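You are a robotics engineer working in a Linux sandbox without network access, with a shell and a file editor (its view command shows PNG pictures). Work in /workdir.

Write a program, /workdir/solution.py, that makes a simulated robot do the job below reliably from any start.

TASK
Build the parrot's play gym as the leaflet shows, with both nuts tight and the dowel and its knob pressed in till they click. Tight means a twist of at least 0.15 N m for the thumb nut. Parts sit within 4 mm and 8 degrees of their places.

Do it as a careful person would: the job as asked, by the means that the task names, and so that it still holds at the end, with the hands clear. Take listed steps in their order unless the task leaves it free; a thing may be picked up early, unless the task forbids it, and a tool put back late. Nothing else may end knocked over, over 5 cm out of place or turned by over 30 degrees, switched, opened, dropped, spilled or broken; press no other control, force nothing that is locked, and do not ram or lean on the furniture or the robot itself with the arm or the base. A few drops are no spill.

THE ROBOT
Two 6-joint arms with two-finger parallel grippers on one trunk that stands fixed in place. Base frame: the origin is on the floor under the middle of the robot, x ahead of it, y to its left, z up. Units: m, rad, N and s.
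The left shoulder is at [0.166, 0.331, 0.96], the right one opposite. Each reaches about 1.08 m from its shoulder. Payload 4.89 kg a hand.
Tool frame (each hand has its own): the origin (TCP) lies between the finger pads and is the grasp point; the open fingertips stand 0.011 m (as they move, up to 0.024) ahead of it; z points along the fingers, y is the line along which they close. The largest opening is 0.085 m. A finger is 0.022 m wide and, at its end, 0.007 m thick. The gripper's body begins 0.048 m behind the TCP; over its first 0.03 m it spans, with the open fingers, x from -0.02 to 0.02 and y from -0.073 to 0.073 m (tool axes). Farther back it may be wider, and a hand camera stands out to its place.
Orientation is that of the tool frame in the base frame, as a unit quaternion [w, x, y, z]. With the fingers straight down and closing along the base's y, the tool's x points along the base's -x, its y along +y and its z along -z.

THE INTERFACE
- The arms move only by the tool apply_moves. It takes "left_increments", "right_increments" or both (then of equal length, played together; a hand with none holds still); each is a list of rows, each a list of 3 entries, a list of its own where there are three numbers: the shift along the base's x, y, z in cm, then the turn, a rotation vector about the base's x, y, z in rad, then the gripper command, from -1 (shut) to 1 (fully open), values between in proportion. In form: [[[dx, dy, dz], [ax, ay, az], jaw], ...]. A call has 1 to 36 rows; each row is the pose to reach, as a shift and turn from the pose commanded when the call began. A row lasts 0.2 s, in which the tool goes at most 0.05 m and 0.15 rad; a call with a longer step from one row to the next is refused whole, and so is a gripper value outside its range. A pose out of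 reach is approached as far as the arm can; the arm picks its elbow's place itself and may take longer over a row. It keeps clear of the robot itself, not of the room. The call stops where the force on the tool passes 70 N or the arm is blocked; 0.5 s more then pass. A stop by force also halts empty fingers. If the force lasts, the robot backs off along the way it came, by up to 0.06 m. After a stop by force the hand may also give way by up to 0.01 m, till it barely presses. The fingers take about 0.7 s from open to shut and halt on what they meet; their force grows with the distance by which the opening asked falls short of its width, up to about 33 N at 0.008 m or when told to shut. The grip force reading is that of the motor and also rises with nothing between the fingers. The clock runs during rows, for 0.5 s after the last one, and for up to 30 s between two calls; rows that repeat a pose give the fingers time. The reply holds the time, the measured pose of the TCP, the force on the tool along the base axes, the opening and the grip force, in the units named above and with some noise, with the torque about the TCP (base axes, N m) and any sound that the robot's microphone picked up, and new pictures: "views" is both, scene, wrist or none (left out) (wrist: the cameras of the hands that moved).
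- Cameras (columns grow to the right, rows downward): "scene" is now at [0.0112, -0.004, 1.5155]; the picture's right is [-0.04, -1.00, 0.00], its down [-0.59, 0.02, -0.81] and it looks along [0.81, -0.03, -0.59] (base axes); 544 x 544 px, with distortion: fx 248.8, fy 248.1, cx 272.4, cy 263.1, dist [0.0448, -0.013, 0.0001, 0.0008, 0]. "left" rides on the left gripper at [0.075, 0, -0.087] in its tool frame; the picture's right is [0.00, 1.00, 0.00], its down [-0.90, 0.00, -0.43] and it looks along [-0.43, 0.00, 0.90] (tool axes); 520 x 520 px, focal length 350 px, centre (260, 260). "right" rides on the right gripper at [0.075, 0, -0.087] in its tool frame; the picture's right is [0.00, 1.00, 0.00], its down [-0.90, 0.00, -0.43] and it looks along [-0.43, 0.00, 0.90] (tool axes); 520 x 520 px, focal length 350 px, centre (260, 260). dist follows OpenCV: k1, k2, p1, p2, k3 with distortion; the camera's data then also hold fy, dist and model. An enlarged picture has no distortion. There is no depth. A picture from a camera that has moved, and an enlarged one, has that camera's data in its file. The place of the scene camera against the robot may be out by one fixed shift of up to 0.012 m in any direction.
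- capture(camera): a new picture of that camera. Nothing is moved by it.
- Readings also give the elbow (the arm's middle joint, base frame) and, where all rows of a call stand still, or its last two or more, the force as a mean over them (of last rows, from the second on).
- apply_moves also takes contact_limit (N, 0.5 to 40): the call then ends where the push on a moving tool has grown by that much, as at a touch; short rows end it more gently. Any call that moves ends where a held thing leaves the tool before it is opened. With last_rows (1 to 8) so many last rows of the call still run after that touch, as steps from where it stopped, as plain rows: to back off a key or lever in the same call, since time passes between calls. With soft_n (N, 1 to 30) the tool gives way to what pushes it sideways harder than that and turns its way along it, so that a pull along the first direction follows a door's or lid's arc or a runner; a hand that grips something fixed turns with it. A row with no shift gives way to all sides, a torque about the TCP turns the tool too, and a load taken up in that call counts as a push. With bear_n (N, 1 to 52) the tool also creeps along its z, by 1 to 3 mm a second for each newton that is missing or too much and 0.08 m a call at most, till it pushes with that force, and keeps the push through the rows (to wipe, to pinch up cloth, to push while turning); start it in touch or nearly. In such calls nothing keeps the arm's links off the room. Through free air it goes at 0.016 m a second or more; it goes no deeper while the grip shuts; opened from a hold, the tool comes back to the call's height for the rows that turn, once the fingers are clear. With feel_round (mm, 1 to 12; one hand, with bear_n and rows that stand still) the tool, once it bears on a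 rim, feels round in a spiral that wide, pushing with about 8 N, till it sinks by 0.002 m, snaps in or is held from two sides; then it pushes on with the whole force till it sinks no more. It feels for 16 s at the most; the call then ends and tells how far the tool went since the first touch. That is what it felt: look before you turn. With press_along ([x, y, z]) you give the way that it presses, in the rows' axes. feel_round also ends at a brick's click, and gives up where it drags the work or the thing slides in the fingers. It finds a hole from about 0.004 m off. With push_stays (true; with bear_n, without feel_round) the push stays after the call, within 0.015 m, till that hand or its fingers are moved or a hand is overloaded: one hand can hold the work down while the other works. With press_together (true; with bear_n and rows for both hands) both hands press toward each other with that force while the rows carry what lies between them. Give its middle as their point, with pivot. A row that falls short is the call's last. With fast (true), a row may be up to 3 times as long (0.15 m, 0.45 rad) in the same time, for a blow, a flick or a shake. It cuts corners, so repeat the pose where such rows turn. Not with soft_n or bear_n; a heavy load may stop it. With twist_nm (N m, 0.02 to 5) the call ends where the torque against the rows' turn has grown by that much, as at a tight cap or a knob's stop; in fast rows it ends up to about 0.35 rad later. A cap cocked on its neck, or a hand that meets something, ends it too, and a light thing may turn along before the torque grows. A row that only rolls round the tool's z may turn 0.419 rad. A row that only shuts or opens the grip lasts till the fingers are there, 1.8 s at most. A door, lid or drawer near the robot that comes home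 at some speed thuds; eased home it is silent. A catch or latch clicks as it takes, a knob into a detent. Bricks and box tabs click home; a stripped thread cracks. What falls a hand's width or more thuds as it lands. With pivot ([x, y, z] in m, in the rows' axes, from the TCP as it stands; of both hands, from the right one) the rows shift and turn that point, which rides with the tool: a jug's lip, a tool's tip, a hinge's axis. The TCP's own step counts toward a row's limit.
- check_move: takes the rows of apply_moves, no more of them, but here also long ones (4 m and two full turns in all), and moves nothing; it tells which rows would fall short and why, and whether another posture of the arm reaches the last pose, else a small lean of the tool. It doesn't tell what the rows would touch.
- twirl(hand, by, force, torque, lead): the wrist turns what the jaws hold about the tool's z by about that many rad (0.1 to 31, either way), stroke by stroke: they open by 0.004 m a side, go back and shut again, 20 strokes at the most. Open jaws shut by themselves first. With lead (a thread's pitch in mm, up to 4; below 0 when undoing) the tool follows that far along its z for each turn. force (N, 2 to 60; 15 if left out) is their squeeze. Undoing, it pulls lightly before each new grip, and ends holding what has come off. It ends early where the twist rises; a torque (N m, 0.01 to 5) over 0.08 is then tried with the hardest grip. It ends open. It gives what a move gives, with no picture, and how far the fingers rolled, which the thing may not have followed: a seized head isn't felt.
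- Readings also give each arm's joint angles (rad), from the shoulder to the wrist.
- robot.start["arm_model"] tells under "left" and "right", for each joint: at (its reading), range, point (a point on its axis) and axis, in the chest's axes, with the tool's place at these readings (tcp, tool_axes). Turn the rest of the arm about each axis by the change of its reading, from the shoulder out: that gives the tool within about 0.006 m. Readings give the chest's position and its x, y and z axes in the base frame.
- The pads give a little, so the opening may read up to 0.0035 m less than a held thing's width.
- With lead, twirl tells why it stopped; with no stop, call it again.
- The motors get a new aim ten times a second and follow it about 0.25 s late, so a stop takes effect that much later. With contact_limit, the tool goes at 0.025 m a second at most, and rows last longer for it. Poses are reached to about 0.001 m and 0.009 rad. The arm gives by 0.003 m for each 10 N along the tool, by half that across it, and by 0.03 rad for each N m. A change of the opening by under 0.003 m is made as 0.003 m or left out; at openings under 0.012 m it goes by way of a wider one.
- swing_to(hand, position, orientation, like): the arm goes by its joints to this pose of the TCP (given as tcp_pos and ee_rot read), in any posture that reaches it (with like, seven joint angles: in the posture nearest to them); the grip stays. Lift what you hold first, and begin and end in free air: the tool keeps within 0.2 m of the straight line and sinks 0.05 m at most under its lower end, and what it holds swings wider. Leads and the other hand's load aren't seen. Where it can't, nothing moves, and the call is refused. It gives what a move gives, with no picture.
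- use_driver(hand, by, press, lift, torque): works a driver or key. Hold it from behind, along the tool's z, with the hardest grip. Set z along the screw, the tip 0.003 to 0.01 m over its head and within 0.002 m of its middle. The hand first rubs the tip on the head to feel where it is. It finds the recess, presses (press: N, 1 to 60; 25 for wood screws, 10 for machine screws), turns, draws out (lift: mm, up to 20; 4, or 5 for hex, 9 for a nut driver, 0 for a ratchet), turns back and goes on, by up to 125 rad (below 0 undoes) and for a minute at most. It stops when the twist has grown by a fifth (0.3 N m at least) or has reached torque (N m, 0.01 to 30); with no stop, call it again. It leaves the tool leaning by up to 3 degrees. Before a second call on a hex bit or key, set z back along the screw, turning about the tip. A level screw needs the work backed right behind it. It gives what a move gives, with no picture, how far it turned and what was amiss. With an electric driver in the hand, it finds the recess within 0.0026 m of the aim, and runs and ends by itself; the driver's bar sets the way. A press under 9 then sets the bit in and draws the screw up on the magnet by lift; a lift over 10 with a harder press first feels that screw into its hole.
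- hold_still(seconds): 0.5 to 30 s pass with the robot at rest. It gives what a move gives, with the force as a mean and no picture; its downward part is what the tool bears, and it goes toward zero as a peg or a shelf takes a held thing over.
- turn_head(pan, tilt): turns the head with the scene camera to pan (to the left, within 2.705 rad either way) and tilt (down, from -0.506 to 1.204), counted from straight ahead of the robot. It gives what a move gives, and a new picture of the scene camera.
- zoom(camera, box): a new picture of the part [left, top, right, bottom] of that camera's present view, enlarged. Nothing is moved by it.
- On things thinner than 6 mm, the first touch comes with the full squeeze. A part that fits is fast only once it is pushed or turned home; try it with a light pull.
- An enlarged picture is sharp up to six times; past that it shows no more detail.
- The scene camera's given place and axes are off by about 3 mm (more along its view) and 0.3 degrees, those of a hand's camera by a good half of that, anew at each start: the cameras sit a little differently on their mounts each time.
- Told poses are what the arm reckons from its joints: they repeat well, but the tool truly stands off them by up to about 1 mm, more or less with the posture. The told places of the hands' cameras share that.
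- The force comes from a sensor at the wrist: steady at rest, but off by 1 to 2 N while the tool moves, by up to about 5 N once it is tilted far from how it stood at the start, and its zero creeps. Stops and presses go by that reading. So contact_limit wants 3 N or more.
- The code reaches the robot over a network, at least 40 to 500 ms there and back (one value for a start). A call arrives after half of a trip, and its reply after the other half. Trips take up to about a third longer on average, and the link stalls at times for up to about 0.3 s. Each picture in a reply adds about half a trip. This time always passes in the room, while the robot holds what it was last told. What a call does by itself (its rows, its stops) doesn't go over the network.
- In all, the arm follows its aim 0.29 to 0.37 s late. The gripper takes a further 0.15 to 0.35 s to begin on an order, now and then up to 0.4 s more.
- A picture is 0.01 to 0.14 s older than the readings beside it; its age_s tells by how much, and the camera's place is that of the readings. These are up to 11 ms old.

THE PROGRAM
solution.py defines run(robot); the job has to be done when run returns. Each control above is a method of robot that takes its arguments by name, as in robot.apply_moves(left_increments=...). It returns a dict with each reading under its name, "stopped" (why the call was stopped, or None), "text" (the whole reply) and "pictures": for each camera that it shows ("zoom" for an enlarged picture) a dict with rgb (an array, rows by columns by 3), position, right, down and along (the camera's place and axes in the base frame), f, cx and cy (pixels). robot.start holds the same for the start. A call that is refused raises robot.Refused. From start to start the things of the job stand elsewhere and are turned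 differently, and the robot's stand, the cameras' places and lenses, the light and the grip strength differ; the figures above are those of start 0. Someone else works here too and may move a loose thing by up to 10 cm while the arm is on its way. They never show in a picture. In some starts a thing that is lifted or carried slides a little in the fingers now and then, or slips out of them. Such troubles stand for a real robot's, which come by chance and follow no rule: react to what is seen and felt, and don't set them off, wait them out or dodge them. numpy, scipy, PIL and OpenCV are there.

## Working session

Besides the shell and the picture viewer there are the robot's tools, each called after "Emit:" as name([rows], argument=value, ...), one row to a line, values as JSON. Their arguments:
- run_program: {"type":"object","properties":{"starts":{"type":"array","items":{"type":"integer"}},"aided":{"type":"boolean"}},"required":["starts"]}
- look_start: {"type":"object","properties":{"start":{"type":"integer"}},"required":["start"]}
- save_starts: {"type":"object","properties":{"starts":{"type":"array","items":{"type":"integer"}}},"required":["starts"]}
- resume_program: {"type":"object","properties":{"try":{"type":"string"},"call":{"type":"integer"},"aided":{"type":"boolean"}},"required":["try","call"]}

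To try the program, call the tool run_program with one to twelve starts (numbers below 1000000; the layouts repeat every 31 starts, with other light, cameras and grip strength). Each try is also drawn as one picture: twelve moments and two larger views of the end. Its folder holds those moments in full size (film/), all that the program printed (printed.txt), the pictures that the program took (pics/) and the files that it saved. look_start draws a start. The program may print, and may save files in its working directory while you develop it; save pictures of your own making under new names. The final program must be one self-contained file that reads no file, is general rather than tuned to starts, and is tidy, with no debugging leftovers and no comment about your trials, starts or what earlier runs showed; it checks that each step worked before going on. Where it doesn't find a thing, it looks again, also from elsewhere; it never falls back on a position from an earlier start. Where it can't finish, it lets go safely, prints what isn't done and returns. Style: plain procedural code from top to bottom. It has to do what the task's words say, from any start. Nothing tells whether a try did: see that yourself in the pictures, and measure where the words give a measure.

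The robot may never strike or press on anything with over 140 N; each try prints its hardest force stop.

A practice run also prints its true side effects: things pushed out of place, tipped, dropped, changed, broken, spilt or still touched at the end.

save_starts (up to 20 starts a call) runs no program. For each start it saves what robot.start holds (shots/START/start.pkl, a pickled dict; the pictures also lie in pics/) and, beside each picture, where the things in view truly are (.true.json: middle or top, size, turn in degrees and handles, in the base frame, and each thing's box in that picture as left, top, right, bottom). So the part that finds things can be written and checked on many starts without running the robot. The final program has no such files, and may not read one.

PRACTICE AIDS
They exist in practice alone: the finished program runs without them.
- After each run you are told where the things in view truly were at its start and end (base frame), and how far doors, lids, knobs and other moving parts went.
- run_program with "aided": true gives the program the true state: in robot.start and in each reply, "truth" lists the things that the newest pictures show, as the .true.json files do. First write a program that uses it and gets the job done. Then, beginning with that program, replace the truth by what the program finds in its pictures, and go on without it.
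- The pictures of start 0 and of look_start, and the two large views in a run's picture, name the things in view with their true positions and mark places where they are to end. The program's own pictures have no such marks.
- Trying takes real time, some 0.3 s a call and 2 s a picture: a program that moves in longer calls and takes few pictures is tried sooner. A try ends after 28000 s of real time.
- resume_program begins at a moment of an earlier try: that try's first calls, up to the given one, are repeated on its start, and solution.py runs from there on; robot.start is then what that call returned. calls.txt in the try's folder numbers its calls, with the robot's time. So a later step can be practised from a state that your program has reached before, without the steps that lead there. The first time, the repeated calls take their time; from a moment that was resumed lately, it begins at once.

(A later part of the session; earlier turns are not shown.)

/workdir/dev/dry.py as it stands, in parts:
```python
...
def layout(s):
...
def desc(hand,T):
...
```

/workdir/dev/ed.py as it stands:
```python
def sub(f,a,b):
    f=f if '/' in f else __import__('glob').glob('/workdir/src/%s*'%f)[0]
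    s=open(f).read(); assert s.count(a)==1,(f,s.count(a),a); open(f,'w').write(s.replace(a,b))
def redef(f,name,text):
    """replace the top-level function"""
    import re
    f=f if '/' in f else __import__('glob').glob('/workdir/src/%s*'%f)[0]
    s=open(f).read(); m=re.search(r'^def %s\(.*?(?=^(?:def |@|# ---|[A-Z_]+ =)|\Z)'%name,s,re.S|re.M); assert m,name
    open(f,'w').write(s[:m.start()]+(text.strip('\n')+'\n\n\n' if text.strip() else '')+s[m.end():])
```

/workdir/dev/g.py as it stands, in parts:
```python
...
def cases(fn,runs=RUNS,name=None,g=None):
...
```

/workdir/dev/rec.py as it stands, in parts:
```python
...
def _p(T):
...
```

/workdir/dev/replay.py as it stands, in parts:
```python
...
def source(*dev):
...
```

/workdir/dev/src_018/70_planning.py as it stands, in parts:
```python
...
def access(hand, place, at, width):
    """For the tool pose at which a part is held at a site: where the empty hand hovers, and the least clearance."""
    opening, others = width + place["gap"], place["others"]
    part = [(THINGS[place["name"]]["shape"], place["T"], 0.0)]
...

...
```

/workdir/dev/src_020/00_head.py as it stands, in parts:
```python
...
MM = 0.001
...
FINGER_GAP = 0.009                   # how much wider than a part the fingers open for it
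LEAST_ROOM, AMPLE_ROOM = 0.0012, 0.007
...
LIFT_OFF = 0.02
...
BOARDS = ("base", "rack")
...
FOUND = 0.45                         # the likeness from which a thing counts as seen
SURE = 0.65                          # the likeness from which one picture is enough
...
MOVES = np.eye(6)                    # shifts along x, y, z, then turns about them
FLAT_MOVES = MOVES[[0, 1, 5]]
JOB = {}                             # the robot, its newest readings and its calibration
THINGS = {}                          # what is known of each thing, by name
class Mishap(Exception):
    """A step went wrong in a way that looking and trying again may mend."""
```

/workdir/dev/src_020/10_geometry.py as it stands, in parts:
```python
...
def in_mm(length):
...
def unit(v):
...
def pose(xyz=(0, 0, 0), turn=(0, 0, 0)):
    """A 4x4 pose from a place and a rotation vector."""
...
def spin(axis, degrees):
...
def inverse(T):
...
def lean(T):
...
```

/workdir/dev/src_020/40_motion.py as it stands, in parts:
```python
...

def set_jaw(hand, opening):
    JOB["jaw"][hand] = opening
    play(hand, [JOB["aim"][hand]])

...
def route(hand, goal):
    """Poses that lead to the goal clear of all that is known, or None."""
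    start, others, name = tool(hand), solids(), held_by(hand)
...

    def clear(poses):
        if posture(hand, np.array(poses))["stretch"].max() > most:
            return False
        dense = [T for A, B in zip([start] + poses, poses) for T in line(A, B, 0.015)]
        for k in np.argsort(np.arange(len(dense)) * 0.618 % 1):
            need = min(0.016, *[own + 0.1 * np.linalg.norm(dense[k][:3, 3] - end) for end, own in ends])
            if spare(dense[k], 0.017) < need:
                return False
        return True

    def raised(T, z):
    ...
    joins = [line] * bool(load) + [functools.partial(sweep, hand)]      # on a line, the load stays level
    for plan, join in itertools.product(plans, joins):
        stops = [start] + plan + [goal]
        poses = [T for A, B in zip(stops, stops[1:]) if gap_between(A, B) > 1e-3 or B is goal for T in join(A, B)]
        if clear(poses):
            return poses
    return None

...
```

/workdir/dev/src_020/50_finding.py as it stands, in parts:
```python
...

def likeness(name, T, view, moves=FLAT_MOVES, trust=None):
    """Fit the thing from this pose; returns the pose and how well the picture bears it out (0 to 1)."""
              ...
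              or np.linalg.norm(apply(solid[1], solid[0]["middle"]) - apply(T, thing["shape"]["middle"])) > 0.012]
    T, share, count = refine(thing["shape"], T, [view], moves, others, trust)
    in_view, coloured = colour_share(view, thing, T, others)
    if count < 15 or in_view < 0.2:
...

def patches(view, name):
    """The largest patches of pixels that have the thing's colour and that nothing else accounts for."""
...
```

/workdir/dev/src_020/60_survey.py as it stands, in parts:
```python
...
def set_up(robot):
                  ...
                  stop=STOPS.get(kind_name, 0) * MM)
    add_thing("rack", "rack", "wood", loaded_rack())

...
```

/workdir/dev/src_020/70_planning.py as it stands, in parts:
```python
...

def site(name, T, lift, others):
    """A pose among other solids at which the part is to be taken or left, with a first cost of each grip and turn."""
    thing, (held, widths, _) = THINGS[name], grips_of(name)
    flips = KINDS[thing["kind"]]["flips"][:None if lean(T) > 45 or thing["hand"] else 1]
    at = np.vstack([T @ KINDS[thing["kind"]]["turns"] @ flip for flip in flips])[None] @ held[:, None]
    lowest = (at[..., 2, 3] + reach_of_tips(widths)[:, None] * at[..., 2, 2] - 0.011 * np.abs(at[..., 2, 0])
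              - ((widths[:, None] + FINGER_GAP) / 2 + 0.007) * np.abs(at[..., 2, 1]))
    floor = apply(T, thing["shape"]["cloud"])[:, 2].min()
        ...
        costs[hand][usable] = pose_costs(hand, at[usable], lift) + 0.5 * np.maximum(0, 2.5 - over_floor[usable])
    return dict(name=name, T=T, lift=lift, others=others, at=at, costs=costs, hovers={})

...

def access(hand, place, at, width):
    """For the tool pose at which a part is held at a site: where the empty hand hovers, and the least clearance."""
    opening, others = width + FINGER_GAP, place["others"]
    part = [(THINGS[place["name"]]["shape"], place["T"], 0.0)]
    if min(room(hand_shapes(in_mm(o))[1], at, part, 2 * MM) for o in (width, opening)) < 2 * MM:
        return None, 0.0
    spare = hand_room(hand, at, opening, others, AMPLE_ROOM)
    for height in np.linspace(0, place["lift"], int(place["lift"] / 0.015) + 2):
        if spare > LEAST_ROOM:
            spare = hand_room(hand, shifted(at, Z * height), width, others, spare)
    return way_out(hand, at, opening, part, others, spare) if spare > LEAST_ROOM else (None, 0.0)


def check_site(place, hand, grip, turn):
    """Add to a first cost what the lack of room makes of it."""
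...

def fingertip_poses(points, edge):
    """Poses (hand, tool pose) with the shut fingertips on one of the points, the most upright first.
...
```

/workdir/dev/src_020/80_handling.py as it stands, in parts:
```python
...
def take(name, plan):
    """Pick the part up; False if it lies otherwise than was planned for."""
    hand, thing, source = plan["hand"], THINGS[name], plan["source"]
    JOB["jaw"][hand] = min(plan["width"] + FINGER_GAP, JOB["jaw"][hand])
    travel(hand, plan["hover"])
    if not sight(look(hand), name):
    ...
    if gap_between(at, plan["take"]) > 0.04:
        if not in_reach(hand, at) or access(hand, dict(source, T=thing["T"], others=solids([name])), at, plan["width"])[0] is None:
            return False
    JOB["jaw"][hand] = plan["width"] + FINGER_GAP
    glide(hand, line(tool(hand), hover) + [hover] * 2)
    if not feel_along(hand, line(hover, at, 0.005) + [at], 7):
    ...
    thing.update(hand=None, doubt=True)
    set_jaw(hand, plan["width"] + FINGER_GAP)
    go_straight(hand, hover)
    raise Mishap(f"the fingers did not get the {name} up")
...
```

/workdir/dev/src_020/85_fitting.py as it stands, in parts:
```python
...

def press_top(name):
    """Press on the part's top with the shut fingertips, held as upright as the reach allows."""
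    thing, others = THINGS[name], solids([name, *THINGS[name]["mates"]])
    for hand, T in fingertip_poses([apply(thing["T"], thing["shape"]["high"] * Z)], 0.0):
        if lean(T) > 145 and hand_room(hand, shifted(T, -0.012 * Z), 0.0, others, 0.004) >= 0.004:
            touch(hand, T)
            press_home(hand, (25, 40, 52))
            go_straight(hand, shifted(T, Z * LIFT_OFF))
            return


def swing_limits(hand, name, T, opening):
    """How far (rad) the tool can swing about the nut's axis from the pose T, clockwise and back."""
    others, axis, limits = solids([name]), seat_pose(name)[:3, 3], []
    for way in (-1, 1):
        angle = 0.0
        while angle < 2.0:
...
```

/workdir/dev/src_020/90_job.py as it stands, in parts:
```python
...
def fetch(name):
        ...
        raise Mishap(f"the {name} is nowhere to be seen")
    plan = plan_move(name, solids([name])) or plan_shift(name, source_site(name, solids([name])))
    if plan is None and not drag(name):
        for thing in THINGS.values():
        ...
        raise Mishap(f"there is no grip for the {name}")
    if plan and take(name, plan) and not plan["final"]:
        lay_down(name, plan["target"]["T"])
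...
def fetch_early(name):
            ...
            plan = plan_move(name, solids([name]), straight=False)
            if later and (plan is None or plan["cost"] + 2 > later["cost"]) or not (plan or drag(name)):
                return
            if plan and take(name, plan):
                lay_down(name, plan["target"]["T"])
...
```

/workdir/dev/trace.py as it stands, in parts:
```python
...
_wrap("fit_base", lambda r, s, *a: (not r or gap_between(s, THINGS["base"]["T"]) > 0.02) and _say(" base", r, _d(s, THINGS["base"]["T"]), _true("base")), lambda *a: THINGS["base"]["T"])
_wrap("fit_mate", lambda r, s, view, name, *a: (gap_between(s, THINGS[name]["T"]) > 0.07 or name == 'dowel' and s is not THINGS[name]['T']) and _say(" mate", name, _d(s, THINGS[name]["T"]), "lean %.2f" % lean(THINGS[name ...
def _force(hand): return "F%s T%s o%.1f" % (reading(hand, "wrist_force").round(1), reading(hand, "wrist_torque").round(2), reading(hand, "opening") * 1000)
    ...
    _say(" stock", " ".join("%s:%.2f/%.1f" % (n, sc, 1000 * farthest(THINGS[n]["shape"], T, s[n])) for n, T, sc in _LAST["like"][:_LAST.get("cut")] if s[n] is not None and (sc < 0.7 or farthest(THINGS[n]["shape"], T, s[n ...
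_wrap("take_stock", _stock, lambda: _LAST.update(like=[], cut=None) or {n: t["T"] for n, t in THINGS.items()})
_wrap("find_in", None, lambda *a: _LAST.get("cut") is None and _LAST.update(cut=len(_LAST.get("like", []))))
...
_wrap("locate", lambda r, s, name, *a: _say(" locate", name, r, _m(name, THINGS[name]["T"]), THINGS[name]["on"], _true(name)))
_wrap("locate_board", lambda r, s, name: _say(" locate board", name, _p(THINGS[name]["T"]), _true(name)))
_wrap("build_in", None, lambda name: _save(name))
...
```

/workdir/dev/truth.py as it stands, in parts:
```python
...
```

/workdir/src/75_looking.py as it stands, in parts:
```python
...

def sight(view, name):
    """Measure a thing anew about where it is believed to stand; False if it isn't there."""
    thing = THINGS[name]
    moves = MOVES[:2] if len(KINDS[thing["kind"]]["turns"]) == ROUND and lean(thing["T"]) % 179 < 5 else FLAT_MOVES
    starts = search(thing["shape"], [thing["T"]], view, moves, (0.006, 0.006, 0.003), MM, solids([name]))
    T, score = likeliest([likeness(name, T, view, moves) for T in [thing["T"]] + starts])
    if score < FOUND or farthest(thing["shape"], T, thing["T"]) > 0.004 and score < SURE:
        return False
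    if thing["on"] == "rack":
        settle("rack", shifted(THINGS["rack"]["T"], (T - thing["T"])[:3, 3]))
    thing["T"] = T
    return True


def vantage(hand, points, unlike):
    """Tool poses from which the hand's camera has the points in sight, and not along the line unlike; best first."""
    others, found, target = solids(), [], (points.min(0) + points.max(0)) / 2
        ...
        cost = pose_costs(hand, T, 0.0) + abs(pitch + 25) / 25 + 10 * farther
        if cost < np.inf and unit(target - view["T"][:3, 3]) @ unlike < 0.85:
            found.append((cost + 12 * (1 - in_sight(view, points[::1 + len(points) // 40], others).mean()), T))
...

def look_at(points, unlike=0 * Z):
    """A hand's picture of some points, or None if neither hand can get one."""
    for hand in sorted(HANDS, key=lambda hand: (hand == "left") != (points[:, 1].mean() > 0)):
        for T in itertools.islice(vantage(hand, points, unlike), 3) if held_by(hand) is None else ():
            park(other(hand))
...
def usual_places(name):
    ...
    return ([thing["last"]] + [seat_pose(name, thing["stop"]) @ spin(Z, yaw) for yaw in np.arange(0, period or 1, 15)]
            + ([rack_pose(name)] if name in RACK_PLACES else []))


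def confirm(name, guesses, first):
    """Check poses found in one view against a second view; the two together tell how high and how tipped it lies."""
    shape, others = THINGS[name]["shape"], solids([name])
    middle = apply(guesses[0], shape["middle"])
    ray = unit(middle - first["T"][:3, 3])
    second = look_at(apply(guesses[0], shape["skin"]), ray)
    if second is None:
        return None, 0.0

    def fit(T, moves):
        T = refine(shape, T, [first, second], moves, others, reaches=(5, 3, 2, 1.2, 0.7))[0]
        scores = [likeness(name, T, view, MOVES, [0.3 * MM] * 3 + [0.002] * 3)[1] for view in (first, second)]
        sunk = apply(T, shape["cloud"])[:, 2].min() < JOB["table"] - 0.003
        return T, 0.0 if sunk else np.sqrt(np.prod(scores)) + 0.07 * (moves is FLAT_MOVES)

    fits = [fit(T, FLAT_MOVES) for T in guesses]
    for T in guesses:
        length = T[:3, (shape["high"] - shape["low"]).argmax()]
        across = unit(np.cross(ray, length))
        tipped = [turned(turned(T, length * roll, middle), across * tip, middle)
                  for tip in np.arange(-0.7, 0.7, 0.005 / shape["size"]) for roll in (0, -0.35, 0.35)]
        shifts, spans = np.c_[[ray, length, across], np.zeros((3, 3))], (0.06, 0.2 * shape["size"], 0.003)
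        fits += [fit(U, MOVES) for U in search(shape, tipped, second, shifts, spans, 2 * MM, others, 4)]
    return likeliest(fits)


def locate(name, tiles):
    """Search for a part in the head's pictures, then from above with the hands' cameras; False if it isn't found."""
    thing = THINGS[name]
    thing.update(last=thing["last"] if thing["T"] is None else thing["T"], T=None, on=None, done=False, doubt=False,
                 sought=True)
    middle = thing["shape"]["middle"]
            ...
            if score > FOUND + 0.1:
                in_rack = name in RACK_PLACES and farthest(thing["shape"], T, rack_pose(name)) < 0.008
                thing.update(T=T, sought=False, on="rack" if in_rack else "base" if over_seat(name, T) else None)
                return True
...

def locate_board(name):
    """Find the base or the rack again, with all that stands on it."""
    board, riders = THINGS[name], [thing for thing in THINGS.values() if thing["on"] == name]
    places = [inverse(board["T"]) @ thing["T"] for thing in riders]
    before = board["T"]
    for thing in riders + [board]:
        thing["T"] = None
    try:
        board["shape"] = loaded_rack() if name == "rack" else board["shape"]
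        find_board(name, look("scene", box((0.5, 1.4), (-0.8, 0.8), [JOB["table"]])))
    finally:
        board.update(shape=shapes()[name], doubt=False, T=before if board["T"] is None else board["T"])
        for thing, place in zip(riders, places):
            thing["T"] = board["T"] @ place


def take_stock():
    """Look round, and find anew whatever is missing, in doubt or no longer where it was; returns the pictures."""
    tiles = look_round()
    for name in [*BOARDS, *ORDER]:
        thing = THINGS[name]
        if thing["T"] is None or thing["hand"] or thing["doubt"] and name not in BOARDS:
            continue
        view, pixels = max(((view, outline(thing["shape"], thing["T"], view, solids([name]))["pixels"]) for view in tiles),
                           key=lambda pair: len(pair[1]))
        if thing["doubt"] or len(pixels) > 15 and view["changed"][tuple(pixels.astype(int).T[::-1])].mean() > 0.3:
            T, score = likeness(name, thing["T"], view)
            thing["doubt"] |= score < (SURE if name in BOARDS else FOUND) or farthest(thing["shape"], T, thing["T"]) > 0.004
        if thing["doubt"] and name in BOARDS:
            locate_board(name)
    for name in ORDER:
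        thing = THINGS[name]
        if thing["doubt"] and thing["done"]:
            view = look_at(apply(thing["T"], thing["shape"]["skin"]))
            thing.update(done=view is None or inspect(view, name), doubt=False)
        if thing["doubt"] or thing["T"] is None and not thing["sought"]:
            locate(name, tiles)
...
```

```bash
cd /workdir; grep -n -i skew dev/src_018/*.py | cut -c1-260; cat dev/dry.py; tail -32 runs/020_start15/trace.txt | cut -c1-200
```

```text
dev/src_018/70_planning.py:40:def site(name, T, lift, others, skew=0):
dev/src_018/70_planning.py:43:    With a skew (degrees) the fingers come down that far askew, and turn the part as they close."""
dev/src_018/70_planning.py:46:    gripped = turned(T, Z * np.radians(skew), apply(T, thing["shape"]["middle"]))
dev/src_018/70_planning.py:48:    gap = FINGER_GAP + 0.6 * MM * abs(skew)
dev/src_018/70_planning.py:59:                               + abs(skew) / 15)
dev/src_018/70_planning.py:211:    for skew in (15, -15, 30, -30, 45, -45) if best is None and not thing["on"] else ():
dev/src_018/70_planning.py:212:        askew = site(name, thing["T"], lift, others, skew)
dev/src_018/70_planning.py:213:        if room(thing["shape"], shifted(askew["gripped"], Z * 3 * MM), others, 2 * MM) >= 2 * MM:
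dev/src_018/70_planning.py:214:            best = plan_detour(name, askew, seat, best)
dev/src_018/75_looking.py:147:    """Measure how a part sits at its seat; True if it is home, False if it is askew or isn't there."""
"""Kinematic dry run of the planner on true layouts."""
import sys,time,pickle; sys.path.insert(0,'dev')
from replay import *
from truth import truth
g=source('dev/rec.py'); globals().update(g); _p=g['_p']
NM={'play gym base':'base','long perch':'perch','blue chew block':'blue block','red chew block':'red block','purple chew block':'purple hexagon','orange chew wheel':'orange wheel','yellow chew wheel':'yellow wheel'}
def put_tool(hand,T):
    q=Rotation.from_matrix(T[:3,:3]).as_quat()
    JOB['reading'][hand+'_tcp_pos']=T[:3,3]; JOB['reading'][hand+'_ee_rot']=q[[3,0,1,2]]
def layout(s):
    class R: start=pickle.load(open(f'shots/{s%31}/start.pkl','rb'))
    set_up(R)
    for h in HANDS: put_tool(h,PARKED[h])
    tr=truth(s); cups=['back cup','front cup']; nuts=['left nut','right nut']
    for t in tr:
        n=NM.get(t['name'],t['name'])
        if n=='feed cup': n=cups.pop(0) if cups else None
        if n and 'nut' in n: n=nuts.pop(0) if nuts else None
        if n in THINGS and n!='dowel':
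            sh=THINGS[n]['shape']; THINGS[n]['T']=pose([*t['centre'][:2],0.74-sh['low'][2]])@spin(Z,t['yaw']+90)
    posts=sorted([t for t in tr if t['name']=='perch post'],key=lambda t:t['centre'][0])
    yaw=np.degrees(np.arctan2(*(np.array(posts[1]['centre'])-posts[0]['centre'])[1::-1]))
    R_=pose([*posts[0]['centre'][:2],0.74])@spin(Z,yaw)@pose([0.035,-0.068,0])
    THINGS['rack'].update(T=R_,shape=shapes()['rack'])
    for n,p in RACK_PLACES.items(): THINGS[n].update(T=R_@pose(np.array([*p,RACK_TOP])*MM),on='rack')
    JOB['table outline']=np.array([(0.575,-0.62),(1.33,-0.62),(1.33,0.64),(0.575,0.64)],np.float32); JOB['right end']=-0.77
    b=THINGS['base']['T']
    add_thing('leaflet','leaflet','white',make_shape([slab([(-6,0),(-6,8),(150,275),(260,275),(260,0)],(-218,218),[0,2,1])],spacing=50,mesh=15))
    THINGS['leaflet']['T'],JOB['table outline']=pickle.load(open('dev/leaf.pkl','rb'))[s]; JOB['right end']=JOB['table outline'][:,1].min()-0.15
    rng=np.random.default_rng(s)
    for n,t in THINGS.items():
        while t['T'] is None:
            T=pose([rng.uniform(0.66,1.05),rng.uniform(-0.45,-0.1),0.74-t['shape']['low'][2]])
            if room(t['shape'],T,solids(),0.016)>=0.016 and level_under(T[:3,3])<0.741: t['T']=T
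    a,b=THINGS['left nut'],THINGS['right nut']
    if a['T'][1,3]<b['T'][1,3]: a['T'],b['T']=b['T'],a['T']
def desc(hand,T):
    f=T[:3,2]; return "t%.0f a%.0f %s s%.3f"%(np.degrees(np.arccos(min(1,-f[2]))),np.degrees(np.arctan2(f[1],f[0])),'over' if T[2,0]>0.05 else 'undr',posture(hand,T)['stretch'])
if __name__=='__main__':
  def _ld(name,T): out.append('EARLY %s %s'%(name,_p(T))); THINGS[name]['T']=T
  def _dr(name):
    d=plan_drag(name); out.append('DRAG %s %s'%(name,d and _p(d[2])))
    if d: THINGS[name]['T']=d[2]
    return bool(d)
  g.update(take=lambda *a:True,lay_down=_ld,drag=_dr)
  verbose='-v' in sys.argv
  for s in [int(a) for a in sys.argv[1:] if a!='-v']:
    layout(s); out=[]; t00=time.time()
    for name in ORDER:
        if not THINGS[name]['on']:
            fetch_early(name)
    out.append('%.0fs'%(time.time()-t00))
    for name,*_ in leaflet_steps():
        th=THINGS[name]
        for k in range(3):
            t0=time.time()
            p=plan_move(name,solids([name]))
            if p is None: out.append('FAIL '+name); break
            p['T']=p['target']['T']
            if verbose: print(f"{name:18s} {p['hand']:5s} cost {p['cost']:.1f} {desc(p['hand'],p['take'])} -> {desc(p['hand'],p['leave'])} {'' if p['final'] else 'STAGE '+_p(p['T'])} grip {(inverse(p['T'])@p['leave'])[:3,3]*1000//1} {time.time()-t0:.1f}s")
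            if not p['final']: out.append('stage %s %.1f'%(name,p['cost']))
            elif p['cost']>6.5: out.append('%s %.1f'%(name,p['cost']))
            th.update(T=p['T'],on=None)
            if p['final']: break
        th.update(T=seat_pose(name),on='base',done=True)
    print(s,_p(THINGS['base']['T']),'%.0fs'%(time.time()-t00),out,flush=True)
[466 1158s] == checkpoint stock
[472 1171s]  confirm scene ['(1022 237 750 y174 l0)'] -> (1022 237 750 y174 l0) 0.80 flat ['0.80']
[472 1171s]  locate green rung True (1022 237 750 y174 l0) None ERR(-0.2 0.4 1.0 t0)
[472 1171s]  stock 
[472 1171s] plan green rung None
[472 1171s] plan SHIFT green rung None
[472 1171s] plan DRAG green rung ('left', 't16 a0 undr s0.802', '(1021.8 237.4 750.0 y173.7 l0.0)', '(991.8 289.3 750.0 y173.7 l0.0)')
[477 1190s] == checkpoint stock
[483 1202s]  confirm scene ['(1020 262 750 y171 l0)'] -> (1020 262 750 y170 l0) 0.81 flat ['0.81']
[483 1202s]  locate green rung True (1020 262 750 y170 l0) None ERR(-0.3 1.3 1.0 t0)
[483 1202s]  stock 
[483 1202s] plan green rung None
[483 1202s] plan SHIFT green rung None
[483 1202s] plan DRAG green rung ('left', 't16 a0 undr s0.799', '(1019.7 262.3 750.0 y170.3 l0.0)', '(1004.7 288.3 750.0 y170.3 l0.0)')
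[489 1222s] == checkpoint stock
[495 1234s]  confirm scene ['(1022 280 750 y169 l0)'] -> (1022 280 750 y169 l0) 0.82 flat ['0.82']
[495 1234s]  locate green rung True (1022 280 750 y169 l0) None ERR(-0.1 0.8 1.0 t0)
[495 1234s]  stock 
[495 1234s] plan green rung None
[495 1234s] plan SHIFT green rung None
[495 1234s] plan DRAG green rung ('left', 't16 a-0 undr s0.800', '(1021.9 279.8 750.0 y169.4 l0.0)', '(996.0 294.8 750.0 y169.4 l0.0)')
[501 1255s] == checkpoint stock
[507 1268s]  confirm scene ['(1018 284 750 y166 l0)', '(1018 284 750 y166 l0)'] -> (1018 284 750 y166 l0) 0.86 flat ['0.86', '0.86']
[507 1268s]  locate green rung True (1018 284 750 y166 l0) None ERR(-0.2 1.1 1.0 t0)
[507 1268s]  stock dowel:0.83/2.6
[507 1268s] plan green rung left c2.8 t13 a-14 undr s0.801 -> t13 a-0 undr s0.685  grip [-5.  0. 20.] (0s)
[509 1273s]  sight green rung True d(-0.4 -1.4 0.0 | 0.0 0.0 -0.1) ERR(-0.6 -0.3 1.0 t0)
[513 1281s]  take True F[-0.8  1.  -0.7] T[-0.16 -0.12 -0.05] o14.0
[513 1281s] MISHAP in travel the left arm finds no clear way
[513 1281s] MISHAP in travel the left arm finds no clear way
[513 1281s] plan SHIFT green rung left c0.4 t13 a-121 undr s0.719 -> t13 a-121 undr s0.719 STAGE(675.0 -150.0 750.0 y60.0 l0.0) grip [ 5. -0. 21.] (0s)
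[513 1281s] MISHAP in travel the left arm finds no clear way
```

```bash
cd /workdir; cat > dev/t1.py <<'EOF'
from g import *
g=source()
for run,g,r,v in cases('travel',['020_start15'],None,g):
    if r['n']<513: continue
    globals().update(g); hand,goal=r['args']; T=tool(hand); name=held_by(hand); load=(THINGS[name]['shape'],THINGS[name]['in_hand'])
    print(T,goal[:3,3],posture(hand,T)['stretch'],posture(hand,T)['roll'])
    for dz in (0,0.01,0.02,0.04,0.06,0.1):
        U=drawn_in(hand,shifted(T,Z*dz)); print(dz,U[:3,3]-T[:3,3],{n:round(1000*hand_room(hand,U,0.014,[(t['shape'],t['T'],0)],0.03,load),1) for n,t in THINGS.items() if n!=name and hand_room(hand,U,0.014,[(t['shape'],t['T'],0)],0.03,load)<hand_room(hand,U,0.014,[],0.03,load)},hand_room(hand,U,0.014,[],0.03,load))
    break
EOF
OMP_NUM_THREADS=1 python dev/t1.py
```

```text
[[-0.25 -0.94  0.22  1.01]
 [-0.97  0.24 -0.06  0.28]
 [ 0.   -0.23 -0.97  0.79]
 [ 0.    0.    0.    1.  ]] [0.84 0.12 0.92] 0.8019697495254814 -1.3157308854558432
0 [-0.01  0.    0.  ] {'left post': np.float64(6.4), 'perch': np.float64(18.2)} 0.02947653516428339
0.01 [-0.01  0.    0.01] {'left post': np.float64(6.5), 'perch': np.float64(14.3), 'left nut': np.float64(29.8), 'leaflet': 30.0} 0.03
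0.02 [-0.01  0.    0.02] {'left post': np.float64(6.6), 'perch': np.float64(7.4), 'left nut': np.float64(23.7), 'leaflet': 30.0} 0.03
0.04 [-0.01  0.    0.04] {'left post': np.float64(9.2), 'perch': np.float64(5.1), 'left nut': np.float64(11.1), 'leaflet': 30.0} 0.03
0.06 [-0.02  0.    0.06] {'left post': np.float64(14.2), 'perch': np.float64(6.2), 'left nut': np.float64(4.9), 'leaflet': 30.0} 0.03
0.1 [-0.02  0.    0.1 ] {'perch': np.float64(23.3), 'left nut': np.float64(20.3)} 0.03
```

```bash
cd /workdir; cat dev/t_steps.py; cat dev/build.py; sed -n 38,75p dev/src_018/70_planning.py
```

```text
_run0, _build_in0 = run, build_in
def set_up(robot): _set_up0(robot)
_GROUPS = [ORDER[:5], ORDER[5:11], ORDER[11:18], ORDER[18:19], ORDER[19:]]
def build_in(name):
    if name == _CFG.get("until"): return False
    if name in _CFG.get("skip", []):
        ORDER.remove(name); return True
    if _build_in0(name): return True
    _say("GAVE UP", name); _save(name); print("gave up", name)
    if not _CFG.get("drop"): return False
    if THINGS[name]["hand"]: put_aside(name)
    group = next(g for g in _GROUPS if name in g)
    for n in group[group.index(name):]:
        if n in ORDER: ORDER.remove(n)
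    return True
def run(robot):
    try:
        _run0(_Rec(robot))
    except Exception:
        print(_tb.format_exc()[-600:])
"""build.py [dev file ...] : writes solution.py from src/, with dev files appended."""
import glob, sys
text = "".join(open(f).read() for f in sorted(glob.glob('/workdir/src/*.py'))).rstrip() + "\n"
for f in sys.argv[1:]:
    text += "\n\n" + open(f).read()
open('/workdir/solution.py', 'w').write(text)
compile(text, 'solution.py', 'exec')
print(text.count("\n"), "lines")


def site(name, T, lift, others, skew=0):
    """A pose among other solids at which the part is to be taken or left, with a first cost of each grip and turn.

    With a skew (degrees) the fingers come down that far askew, and turn the part as they close."""
    thing = THINGS[name]
    held, widths, _ = grips(thing["kind"])
    gripped = turned(T, Z * np.radians(skew), apply(T, thing["shape"]["middle"]))
    at = (gripped @ KINDS[thing["kind"]]["turns"])[None] @ held[:, None]
    gap = FINGER_GAP + 0.6 * MM * abs(skew)
    lowest = (at[..., 2, 3] + reach_of_tips(widths)[:, None] * at[..., 2, 2] - 0.011 * np.abs(at[..., 2, 0])
              - ((widths[:, None] + gap) / 2 + 0.007) * np.abs(at[..., 2, 1]))
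    floor = apply(T, thing["shape"]["cloud"])[:, 2].min()
    if thing["kind"] in ("perch", "rung"):
        floor = level_under(at[..., :3, 3] + 0.02 * at[..., :3, 2])
    over_floor = (lowest - floor) / MM
    usable = (over_floor > 1.5) & (at[..., 2, 2] < -0.2)
    costs = {hand: np.full(usable.shape, np.inf) for hand in HANDS}
    for hand in HANDS:
        costs[hand][usable] = (pose_costs(hand, at[usable], lift) + 0.5 * np.maximum(0, 2.5 - over_floor[usable])
                               + abs(skew) / 15)
    return dict(name=name, T=T, gripped=gripped, gap=gap, lift=lift, others=others, at=at, costs=costs, hovers={})


def way_out(hand, at, opening, part, others, spare=AMPLE_ROOM):
    """A clear way for the open hand from the part: the pose where it ends and its clearance."""
    best = (None, 0.0)
    for way in (-at[:3, 2], unit(Z - at[:3, 2]), Z):
        least = spare
        for distance in np.arange(0.012, 0.2, 0.012):
            U = shifted(at, way * distance)
            least = hand_room(hand, U, opening, others, least) if in_reach(hand, U) else 0.0
            if least <= best[1] or min(room(shape, U, part, 2 * MM) for shape in hand_shapes(in_mm(opening))) < 2 * MM:
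                break
            if distance > 0.03 and all(hand_room(hand, U, o, part + others, 0.01) >= 0.01 for o in (0.0, opening)):
                best = U, least
                break
```

```bash
cd /workdir; cat > dev/e2.py <<'EOF'
import sys; sys.path.insert(0,'dev')
from ed import *
# ---- finding
sub('50','''def likeness(name, T, view, moves=FLAT_MOVES, trust=None):''','''def level_moves(thing, T):
    """The moves on a level that change how the thing looks."""
    return MOVES[:2] if len(KINDS[thing["kind"]]["turns"]) == ROUND and abs(T[2, 2]) > 0.996 else FLAT_MOVES


def likeness(name, T, view, moves=None, trust=None):''')
sub('50','''refine(thing["shape"], T, [view], moves, others, trust)
    in_view''','''refine(thing["shape"], T, [view], level_moves(thing, T) if moves is None else moves, others, trust)
    in_view''')
sub('50','''def patches(view, name):''','''def fit_near(name, T, view):
    """The likeliest pose on the level within a few millimetres of T, the nearer the likelier, and its likeness."""
    shape, moves = THINGS[name]["shape"], level_moves(THINGS[name], T)
    starts = [T] + search(shape, [T], view, moves, (0.006, 0.006, 0.003), MM, solids([name]))
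    return max((likeness(name, start, view) for start in starts), key=lambda fit: fit[1] - 12 * farthest(shape, fit[0], T))


def patches(view, name):''')
# ---- looking
redef('75','sight','''
def sight(view, name):
    """Measure a thing anew about where it is believed to stand; False if it isn't there."""
    thing = THINGS[name]
    T, score = fit_near(name, thing["T"], view)
    if score < FOUND or farthest(thing["shape"], T, thing["T"]) > 0.004 and score < SURE:
        return False
    if thing["on"] == "rack":
        settle("rack", shifted(THINGS["rack"]["T"], (T - thing["T"])[:3, 3]))
    thing["T"] = T
    return True
''')
sub('75','''def vantage(hand, points, unlike):
    """Tool poses from which the hand's camera has the points in sight, and not along the line unlike; best first."""''',
'''def vantage(hand, points, suits):
    """Tool poses from which the hand's camera has the points in sight, along a line that suits; best first."""''')
sub('75','''unit(target - view["T"][:3, 3]) @ unlike < 0.85:''','''suits(unit(target - view["T"][:3, 3])):''')
sub('75','''def look_at(points, unlike=0 * Z):''','''def look_at(points, suits=np.any):''')
sub('75','''vantage(hand, points, unlike), 3)''','''vantage(hand, points, suits), 3)''')
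redef('75','confirm','''
def confirm(name, guesses, first):
    """Check poses found in one view against a second view; the two together tell how high and how tipped it lies."""
    shape, others = THINGS[name]["shape"], solids([name])
    middle = apply(guesses[0], shape["middle"])
    ray = unit(middle - first["T"][:3, 3])
    second = look_at(apply(guesses[0], shape["skin"]), lambda sight_line: sight_line @ ray < 0.85)
    if second is None:
        return None, 0.0

    def level_fit(guess):
        T, score = fit_near(name, guess, second)
        U, first_score = fit_near(name, T, first)
        allowed = 0.004 if first["camera"] == "scene" else 0.002
        return T, np.sqrt(score * first_score) + 0.07 - 40 * max(0.0, farthest(shape, T, U) - allowed)

    def free_fit(guess):
        T = refine(shape, guess, [first, second], MOVES, others, reaches=(5, 3, 2, 1.2, 0.7))[0]
        scores = [likeness(name, T, view, MOVES, [0.3 * MM] * 3 + [0.002] * 3)[1] for view in (first, second)]
        return T, np.sqrt(np.prod(scores)) * (apply(T, shape["cloud"])[:, 2].min() > JOB["table"] - 0.003)

    fits = [level_fit(T) for T in guesses]
    for T in guesses:
        length = T[:3, (shape["high"] - shape["low"]).argmax()]
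        across = unit(np.cross(ray, length))
        tipped = [turned(turned(T, length * roll, middle), across * tip, middle)
                  for tip in np.arange(-0.7, 0.7, 0.005 / shape["size"]) for roll in (0, -0.35, 0.35)]
        shifts, spans = np.c_[[ray, length, across], np.zeros((3, 3))], (0.06, 0.2 * shape["size"], 0.003)
        fits += [free_fit(U) for U in search(shape, tipped, second, shifts, spans, 2 * MM, others, 4)]
    return likeliest(fits)
''')
sub('75','''                in_rack = name in RACK_PLACES and farthest(thing["shape"], T, rack_pose(name)) < 0.008
''','''                in_rack = name in RACK_PLACES and lean(T) < 5 and np.linalg.norm((T - rack_pose(name))[:3, 3]) < 0.008
''')
redef('75','locate_board','''
def locate_board(name):
    """Find the base or the rack again, with all that stands on it, within a shove of where it was."""
    board = THINGS[name]
    riders = [part for part in ORDER if THINGS[part]["on"] == name and not THINGS[part]["hand"]]
    shape = loaded(name, {part: inverse(board["T"]) @ THINGS[part]["T"] for part in riders})
    view, others = look("scene", apply(board["T"], shape["cloud"]), 0.12), solids([name, *riders])
    shoves = np.arange(-0.1, 0.11, 0.05)
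    guesses = [shifted(board["T"] @ spin(Z, yaw), shove) for yaw in range(-35, 36, 7) for shove in box(shoves, shoves, [0])]
    starts = search(shape, guesses, view, FLAT_MOVES, (0.026, 0.026, shape["size"] / 16), 3 * MM, others, 8)
    T, share = likeliest([refine(shape, T, [view], FLAT_MOVES, others, reaches=(5, 3, 2, 1.2, 0.7))[:2] for T in starts])
    if share < 0.5 and (riders or name == "base"):
        raise Mishap(f"the {name} is not to be seen")
    if share >= 0.5 and farthest(shape, T, board["T"]) > 0.005:
        settle(name, T)
    board["doubt"] = False


def has_moved(name, tiles):
    """Whether the head's pictures have changed where the thing stood, and no longer show it there."""
    thing = THINGS[name]
    view, pixels = max(((view, outline(thing["shape"], thing["T"], view, solids([name]))["pixels"]) for view in tiles),
                       key=lambda pair: len(pair[1]))
    if len(pixels) < 15 or view["changed"][tuple(pixels.astype(int).T[::-1])].mean() < 0.3:
        return False
    T, score = fit_near(name, thing["T"], view)
    return score < (SURE if name in BOARDS else FOUND) or farthest(thing["shape"], T, thing["T"]) > 0.008


def knocked_out(name, tiles):
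    """Whether a part that was built in is plainly seen lying elsewhere."""
    if THINGS[name]["kind"] not in ("rung", "cup") or not has_moved(name, tiles):
        return False
    T, score = likeliest([fit for view in tiles for fit in find_in(view, name)])
    return score > SURE and np.linalg.norm((T - THINGS[name]["T"])[:2, 3]) > 0.04
''')
redef('75','take_stock','''
def take_stock():
    """Look round, and find anew whatever is missing, in doubt or no longer where it was; returns the pictures."""
    tiles = look_round()
    for name in BOARDS:
        if THINGS[name]["doubt"] or has_moved(name, tiles):
            locate_board(name)
    for name in ORDER:
        thing = THINGS[name]
        if thing["done"]:
            thing["doubt"] = knocked_out(name, tiles)
        elif thing["T"] is not None and not (thing["hand"] or thing["on"] or thing["doubt"]):
            thing["doubt"] = has_moved(name, tiles)
    for name in ORDER:
        if THINGS[name]["doubt"] or THINGS[name]["T"] is None and not THINGS[name]["sought"]:
            locate(name, tiles)
    return tiles
''')
redef('75','fit_mate','''
def fit_mate(view, name, held=(), span=0.0):
    """Measure how a built-in part stands and leans across the line of sight; its middle may be a span off."""
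    thing, others = THINGS[name], solids([name]) + list(held)
    shape, foot = thing["shape"], thing["T"][:3, 3]
    across = unit(np.cross(Z, foot - view["T"][:3, 3]))
    axis = np.cross(across, Z)
    moves = np.array([[*np.cross(foot - apply(thing["T"], shape["middle"]), axis), *axis], [*across, 0, 0, 0]])
    starts = [turned(thing["T"], axis * off / shape["size"], foot) for off in np.arange(-span, span + 0.1 * MM, MM)]
    T, share, count = max((refine(shape, T, [view], moves, others, (0.008, 0.6 * MM), (3, 1.5, 1, 0.7, 0.5)) for T in starts),
                          key=lambda fit: fit[1] - 5 * farthest(shape, fit[0], thing["T"]))
    if count >= 20 and share > 0.35:
        thing["T"] = T


def see_lean(name):
    """Measure from two sides how a built-in part leans; returns how far its top stands off its place."""
    thing, views = THINGS[name], []
    for way in (Y, X):
        view = look_at(apply(thing["T"], thing["shape"]["skin"]), lambda ray: abs(ray @ way) < 0.3 and ray[2] > -0.8)
        views += [view] if view else []
    for view in views * 2:
        fit_base(view)
        fit_mate(view, name, span=0.004)
    return thing["shape"]["high"][2] * np.radians(lean(thing["T"]))
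''')
redef('60','loaded_rack','''
def loaded(name, places):
    """A board and the parts that stand on it, at these poses in its frame, as one shape."""
    return make_shape([corners / MM for corners in shapes()[name]["corners"]]
                      + [apply(T, corners) / MM for part, T in places.items() for corners in THINGS[part]["shape"]["corners"]],
                      spacing=4, mesh=10)
''')
sub('60','''    add_thing("rack", "rack", "wood", loaded_rack())''','''    add_thing("rack", "rack", "wood", loaded("rack", {name: in_rack(name) for name in RACK_PLACES}))''')
redef('60','rack_pose','''
def in_rack(name):
    return pose(np.array([*RACK_PLACES[name], RACK_TOP]) * MM)


def rack_pose(name):
    return THINGS["rack"]["T"] @ in_rack(name)
''')
sub('75','''                in_rack = name in''','''                racked = name in''')
sub('75','''"rack" if in_rack else''','''"rack" if racked else''')
# ---- planning
redef('70','slides',''); redef('70','plan_drag',''); redef('70','fingertip_poses',''); redef('85','drag',''); redef('85','touch','')
sub('70','''def site(name, T, lift, others):
    """A pose among other solids at which the part is to be taken or left, with a first cost of each grip and turn."""
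    thing, (held, widths, _) = THINGS[name], grips_of(name)
''','''def site(name, T, lift, others, skew=0):
    """A pose among other solids at which the part is to be taken or left, with a first cost of each grip and turn.

    With a skew (degrees) the fingers come down that far askew, and turn the part as they close."""
    thing, (held, widths, _) = THINGS[name], grips_of(name)
    gripped, gap = turned(T, Z * np.radians(skew), apply(T, thing["shape"]["middle"])), FINGER_GAP + 0.6 * MM * abs(skew)
''')
sub('70','''np.vstack([T @ KINDS''','''np.vstack([gripped @ KINDS''')
sub('70','''((widths[:, None] + FINGER_GAP) / 2 + 0.007)''','''((widths[:, None] + gap) / 2 + 0.007)''')
sub('70','''T=T, lift=lift, others=others, at=at,''','''T=T, gripped=gripped, gap=gap, lift=lift, others=others, at=at,''')
sub('70','''    opening, others = width + FINGER_GAP, place["others"]''','''    opening, others = width + place["gap"], place["others"]''')
sub('70','''    if min(room(hand_shapes(in_mm(o))[1], at, part, 2 * MM) for o in (width, opening)) < 2 * MM:''',
'''    if min(room(shape, at, part, 2 * MM) for shape in (*hand_shapes(in_mm(opening)), hand_shapes(in_mm(width))[1])) < 2 * MM:''')
open('src/70_planning.py','a').write('''def plan_askew(name):
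    """A plan that brings a loose part into the open although the fingers can't get square to it."""
    thing, others = THINGS[name], solids([name])
    for skew in () if thing["on"] else (15, -15, 30, -30, 45, -45):
        source = site(name, thing["T"], LIFT_OFF, others, skew)
        free = all(room(thing["shape"], shifted(T, Z * 3 * MM), others, MM) >= MM
                   for T in line(thing["T"], source["gripped"]))
        plan = free and choose_grip(source, source, 800) and plan_shift(name, source)
        if plan:
            return plan
    return None


''')
sub('80','''    hand, thing, source = plan["hand"], THINGS[name], plan["source"]
    JOB["jaw"][hand] = min(plan["width"] + FINGER_GAP, JOB["jaw"][hand])''','''    hand, thing, source = plan["hand"], THINGS[name], plan["source"]
    opening = plan["width"] + source["gap"]
    JOB["jaw"][hand] = min(opening, JOB["jaw"][hand])''')
sub('80','''    JOB["jaw"][hand] = plan["width"] + FINGER_GAP
''','''    JOB["jaw"][hand] = opening
''')
sub('80','''    set_jaw(hand, plan["width"] + FINGER_GAP)
''','''    set_jaw(hand, opening)
''')
redef('85','press_top','''
def press_top(name):
    """Press on the part's top with the shut fingertips, held as upright as the reach allows."""
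    thing, others = THINGS[name], solids([name, *THINGS[name]["mates"]])
    top = apply(thing["T"], thing["shape"]["high"] * Z)
    poses = [(hand, pointing(top, yaw, pitch) @ pose(-Z * reach_of_tips(0.0)))
             for hand in HANDS for yaw in range(-180, 180, 15) for pitch in range(0, 35, 4)]
    for hand, T in sorted(poses, key=lambda pair: pose_costs(*pair, LIFT_OFF) + 40 * pair[1][2, 2]):
        if pose_costs(hand, T, LIFT_OFF) < np.inf and hand_room(hand, shifted(T, -0.012 * Z), 0.0, others, 0.004) >= 0.004:
            set_jaw(hand, 0.0)
            travel(hand, shifted(T, Z * LIFT_OFF))
            feel_along(hand, line(tool(hand), shifted(T, -0.01 * Z), 0.002), 5)
            press_home(hand, (25, 40, 52))
            go_straight(hand, shifted(T, Z * LIFT_OFF))
            return
''')
# ---- job
sub('90','''    plan = plan_move(name, solids([name])) or plan_shift(name, source_site(name, solids([name])))
    if plan is None and not drag(name):''','''    plan = plan_move(name, solids([name])) or plan_shift(name, source_site(name, solids([name]))) or plan_askew(name)
    if plan is None:''')
sub('90','''    if plan and take(name, plan) and not plan["final"]:''','''    if take(name, plan) and not plan["final"]:''')
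sub('90','''            if later and (plan is None or plan["cost"] + 2 > later["cost"]) or not (plan or drag(name)):
                return
            if plan and take(name, plan):''','''            if not later:
                plan = plan or plan_askew(name)
            if not plan or later and plan["cost"] + 2 > later["cost"]:
                return
            if take(name, plan):''')
EOF
python dev/e2.py; python - <<'EOF'
import re
s=open('/workdir/dev/dry.py').read()
s=re.sub(r"  def _dr\(name\):.*?return bool\(d\)\n","",s,flags=re.S).replace(",drag=_dr","")
s=s.replace("p=plan_move(name,solids([name]))","p=plan_move(name,solids([name])) or plan_shift(name, source_site(name, solids([name]))) or plan_askew(name)")
open('/workdir/dev/dry.py','w').write(s)
s=open('/workdir/dev/trace.py').read()
s=re.sub(r'_wrap\("plan_drag".*\n','_wrap("plan_askew", lambda p, s, name: _say("plan ASKEW", name, p and p["source"]["gap"]))\n_wrap("see_lean", lambda r, s, name: _say(" lean", name, "%.1f mm" % (1000 * r), (THINGS[name]["T"][:2, 2] * 119).round(1)))\n_wrap("has_moved", lambda r, s, name, tiles: r and _say(" has moved", name, _true(name)))\n',s)
s=s.replace('lambda view, name, *a: THINGS[name]["T"])','lambda view, name, *a, **k: THINGS[name]["T"])').replace('lambda r, s, view, name, *a: (gap','lambda r, s, view, name, *a, **k: (gap')
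s=re.sub(r'def _stock\(r, s\):.*?_wrap\("find_in".*?\n','_wrap("take_stock", lambda r, s: _say(" stock"), lambda: _LAST.update(like=[]))\n',s,flags=re.S)
open('/workdir/dev/trace.py','w').write(s)
EOF
OMP_NUM_THREADS=1 python dev/dry.py 15
```

```text
15 (855.0 50.0 740.0 y0.0 l0.0) 85s ['45s', 'stage left nut 4.3', 'FAIL green rung']
```

```bash
cd /workdir; cat > dev/t1.py <<'EOF'
from dry import *
layout(15); name='green rung'; th=THINGS[name]; others=solids([name]); print(_p(th['T']))
for n,t in THINGS.items():
    if n!=name and room(th['shape'],th['T'],[(t['shape'],t['T'],0)],0.08)<0.08: print(n,_p(t['T']),room(th['shape'],th['T'],[(t['shape'],t['T'],0)],0.08))
for skew in (0,15,-15,30,-30,45,-45,60,-60):
    source=site(name,th['T'],LIFT_OFF,others,skew)
    free=[round(1000*room(th["shape"], shifted(T, Z * 3 * MM), others, 0.005),1) for T in line(th["T"], source["gripped"])]
    n={h:int((c<np.inf).sum()) for h,c in source['costs'].items()}
    p=choose_grip(source,source,800)
    print(skew,min(free),n,p and desc(p['hand'],p['take']))
EOF
OMP_NUM_THREADS=1 python dev/t1.py
```

```text
Traceback (most recent call last):
  File "/workdir/dev/t1.py", line 2, in <module>
    layout(15); name='green rung'; th=THINGS[name]; others=solids([name]); print(_p(th['T']))
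                                                                                 ^^
NameError: name '_p' is not defined. Did you mean: 'np'?
```

```bash
cd /workdir; sed -i '1a from dry import _p' dev/t1.py; OMP_NUM_THREADS=1 python dev/t1.py
```

```text
(1013.0 112.0 749.5 y179.0 l0.0)
base (855.0 50.0 740.0 y0.0 l0.0) 0.046797811207993686
leaflet (1075.6 45.9 740.0 y3.1 l0.0) 0.037053219030248094
0 5.0 {'left': 0, 'right': 0} None
15 5.0 {'left': 2, 'right': 0} None
-15 5.0 {'left': 0, 'right': 0} None
30 5.0 {'left': 26, 'right': 0} None
-30 5.0 {'left': 0, 'right': 0} None
45 5.0 {'left': 30, 'right': 0} None
-45 4.0 {'left': 0, 'right': 0} None
60 0.8 {'left': 30, 'right': 0} None
-60 -2.0 {'left': 16, 'right': 0} None
```

```bash
cd /workdir; cat > dev/t1.py <<'EOF'
from dry import *
from dry import _p
layout(15); name='green rung'; th=THINGS[name]; others=solids([name]); print(_p(th['T']))
held,widths,own=grips_of(name)
for skew in (30,45):
    source=site(name,th['T'],LIFT_OFF,others,skew); part=[(th['shape'],th['T'],0)]
    for gi,tu in list(zip(*np.nonzero(source['costs']['left']<np.inf)))[::3]:
        at=source['at'][gi,tu]; o=widths[gi]+source['gap']
        print(skew,desc('left',at),(inverse(source['gripped'])@at)[:3,3]*1000//1,'pads %.1f body %.1f'%tuple(1000*room(s,at,part,0.005) for s in hand_shapes(in_mm(o))),'others %.1f'%(1000*hand_room('left',at,o,others,0.007)),way_out('left',at,o,part,others)[1])
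EOF
OMP_NUM_THREADS=1 python dev/t1.py
```

```text
(1013.0 112.0 749.5 y179.0 l0.0)
30 t70 a-61 undr s0.789 [  0. -18.  13.] pads -1.0 body -4.1 others -56.8 0.0
30 t70 a-61 undr s0.794 [  0. -11.  11.] pads 0.0 body -6.7 others -56.1 0.0
30 t60 a-61 undr s0.777 [  0. -12.  14.] pads 2.8 body 0.9 others -51.2 0.0
30 t50 a-61 undr s0.778 [ 0. -9. 16.] pads 5.0 body 5.0 others -53.1 0.0
30 t40 a-61 undr s0.790 [ 0. -6. 17.] pads 3.9 body 5.0 others -29.3 0.0
30 t40 a-61 over s0.790 [ 0. -6. 17.] pads 3.9 body 5.0 others -29.3 0.0
30 t50 a-61 over s0.778 [ 0. -9. 16.] pads 5.0 body 5.0 others -53.1 0.0
30 t60 a-61 over s0.777 [  0. -12.  14.] pads 2.8 body 0.9 others -51.2 0.0
30 t70 a-61 over s0.791 [  0. -15.  12.] pads -0.9 body -5.7 others -56.4 0.0
45 t70 a-46 undr s0.763 [  0. -18.  13.] pads -2.5 body -2.1 others -58.5 0.0
45 t70 a-46 undr s0.770 [ -1. -11.  11.] pads -3.0 body -6.0 others -61.2 0.0
45 t60 a-46 undr s0.754 [  0. -12.  14.] pads 0.7 body 0.7 others -49.7 0.0
45 t50 a-46 undr s0.756 [-1. -9. 16.] pads 2.7 body 4.8 others -30.7 0.0
45 t40 a-46 undr s0.769 [ 0. -6. 17.] pads 3.0 body 5.0 others -8.7 0.0
45 t30 a-46 over s0.791 [ 0. -5. 21.] pads 3.1 body 5.0 others 6.6 0.006999999999999999
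45 t40 a-46 over s0.768 [ 0. -8. 19.] pads 4.1 body 5.0 others -6.7 0.0
45 t50 a-46 over s0.754 [  0. -11.  17.] pads 2.7 body 3.1 others -29.8 0.0
45 t60 a-46 over s0.753 [  0. -14.  15.] pads 0.3 body 0.7 others -48.7 0.0
45 t70 a-46 over s0.765 [  0. -16.  13.] pads -2.6 body -3.1 others -59.0 0.0
```

```bash
cd /workdir; cat > dev/e3.py <<'EOF'
import sys; sys.path.insert(0,'dev')
from ed import *
redef('70','access','''
def access(hand, place, at, width):
    """For the tool pose at which a part is held at a site: where the empty hand hovers, and the least clearance."""
    opening, others, shape = width + place["gap"], place["others"], THINGS[place["name"]]["shape"]
    part, gripped = [(shape, place["T"], 0.0)], [(shape, place["gripped"], 0.0)]
    if (room(hand_shapes(in_mm(width))[1], at, gripped, 2 * MM) < 2 * MM
            or min(room(piece, at, part, 2 * MM) for piece in hand_shapes(in_mm(opening))) < 2 * MM):
        return None, 0.0
    spare = hand_room(hand, at, opening, others, AMPLE_ROOM)
    for height in np.linspace(0, place["lift"], int(place["lift"] / 0.015) + 2):
        if spare > LEAST_ROOM:
            spare = hand_room(hand, shifted(at, Z * height), width, others, spare)
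    return way_out(hand, at, opening, part, others, spare) if spare > LEAST_ROOM else (None, 0.0)
''')
sub('80','''        if not in_reach(hand, at) or access(hand, dict(source, T=thing["T"], others=solids([name])), at, plan["width"])[0] is None:
''','''        source = dict(source, T=thing["T"], gripped=change @ source["gripped"], others=solids([name]))
        if not in_reach(hand, at) or access(hand, source, at, plan["width"])[0] is None:
''')
sub('70','(15, -15, 30, -30, 45, -45)','(15, -15, 30, -30, 40, -40, 50, -50)')
# route: a second, tighter pass
sub('40','''    def clear(poses):
        if posture(hand, np.array(poses))["stretch"].max() > most:
            return False
        dense = [T for A, B in zip([start] + poses, poses) for T in line(A, B, 0.015)]
        for k in np.argsort(np.arange(len(dense)) * 0.618 % 1):
            need = min(0.016, *[own + 0.1 * np.linalg.norm(dense[k][:3, 3] - end) for end, own in ends])
            if spare(dense[k], 0.017) < need:
                return False
        return True
''','''    def clear(poses, berth):
        if posture(hand, np.array(poses))["stretch"].max() > most:
            return False
        dense = [T for A, B in zip([start] + poses, poses) for T in line(A, B, max(berth, 0.008))]
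        for k in np.argsort(np.arange(len(dense)) * 0.618 % 1):
            need = min(berth, *[own + 0.1 * np.linalg.norm(dense[k][:3, 3] - end) for end, own in ends])
            if spare(dense[k], berth + MM) < need:
                return False
        return True
''')
sub('40','''    for plan, join in itertools.product(plans, joins):
        stops = [start] + plan + [goal]
        poses = [T for A, B in zip(stops, stops[1:]) if gap_between(A, B) > 1e-3 or B is goal for T in join(A, B)]
        if clear(poses):
            return poses
''','''    for (berth, step), plan, join in itertools.product(((0.016, 0.05), (0.008, 0.02), (0.003, 0.012)), plans, joins):
        stops = [start] + plan + [goal]
        poses = [T for A, B in zip(stops, stops[1:]) if gap_between(A, B) > 1e-3 or B is goal for T in join(A, B)]
        if clear(poses, berth):
            return poses if step > 0.04 else [T for A, B in zip([start] + poses, poses) for T in line(A, B, step)]
''')
sub('40','''    """Poses that lead to the goal clear of all that is known, or None."""''','''    """Poses that lead to the goal clear of all that is known, in short steps if the berth is narrow; or None."""''')
EOF
python dev/e3.py; OMP_NUM_THREADS=1 python dev/dry.py 15 & cat > dev/t2.py <<'EOF'
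from g import *
import time
g=source()
for run,g,r,v in cases('travel',['020_start15'],None,g):
    if r['n']<513: continue
    hand,goal=r['args']; t=time.time(); p=g['route'](hand,goal); print(p and len(p),time.time()-t)
EOF
OMP_NUM_THREADS=1 python dev/t2.py; wait
```

```text
30 2.3636155128479004
50 2.837944269180298
50 3.272033452987671
15 (855.0 50.0 740.0 y0.0 l0.0) 70s ['EARLY green rung (650.0 -75.0 749.5 y30.0 l0.0)', '39s', 'stage left nut 4.3']
```

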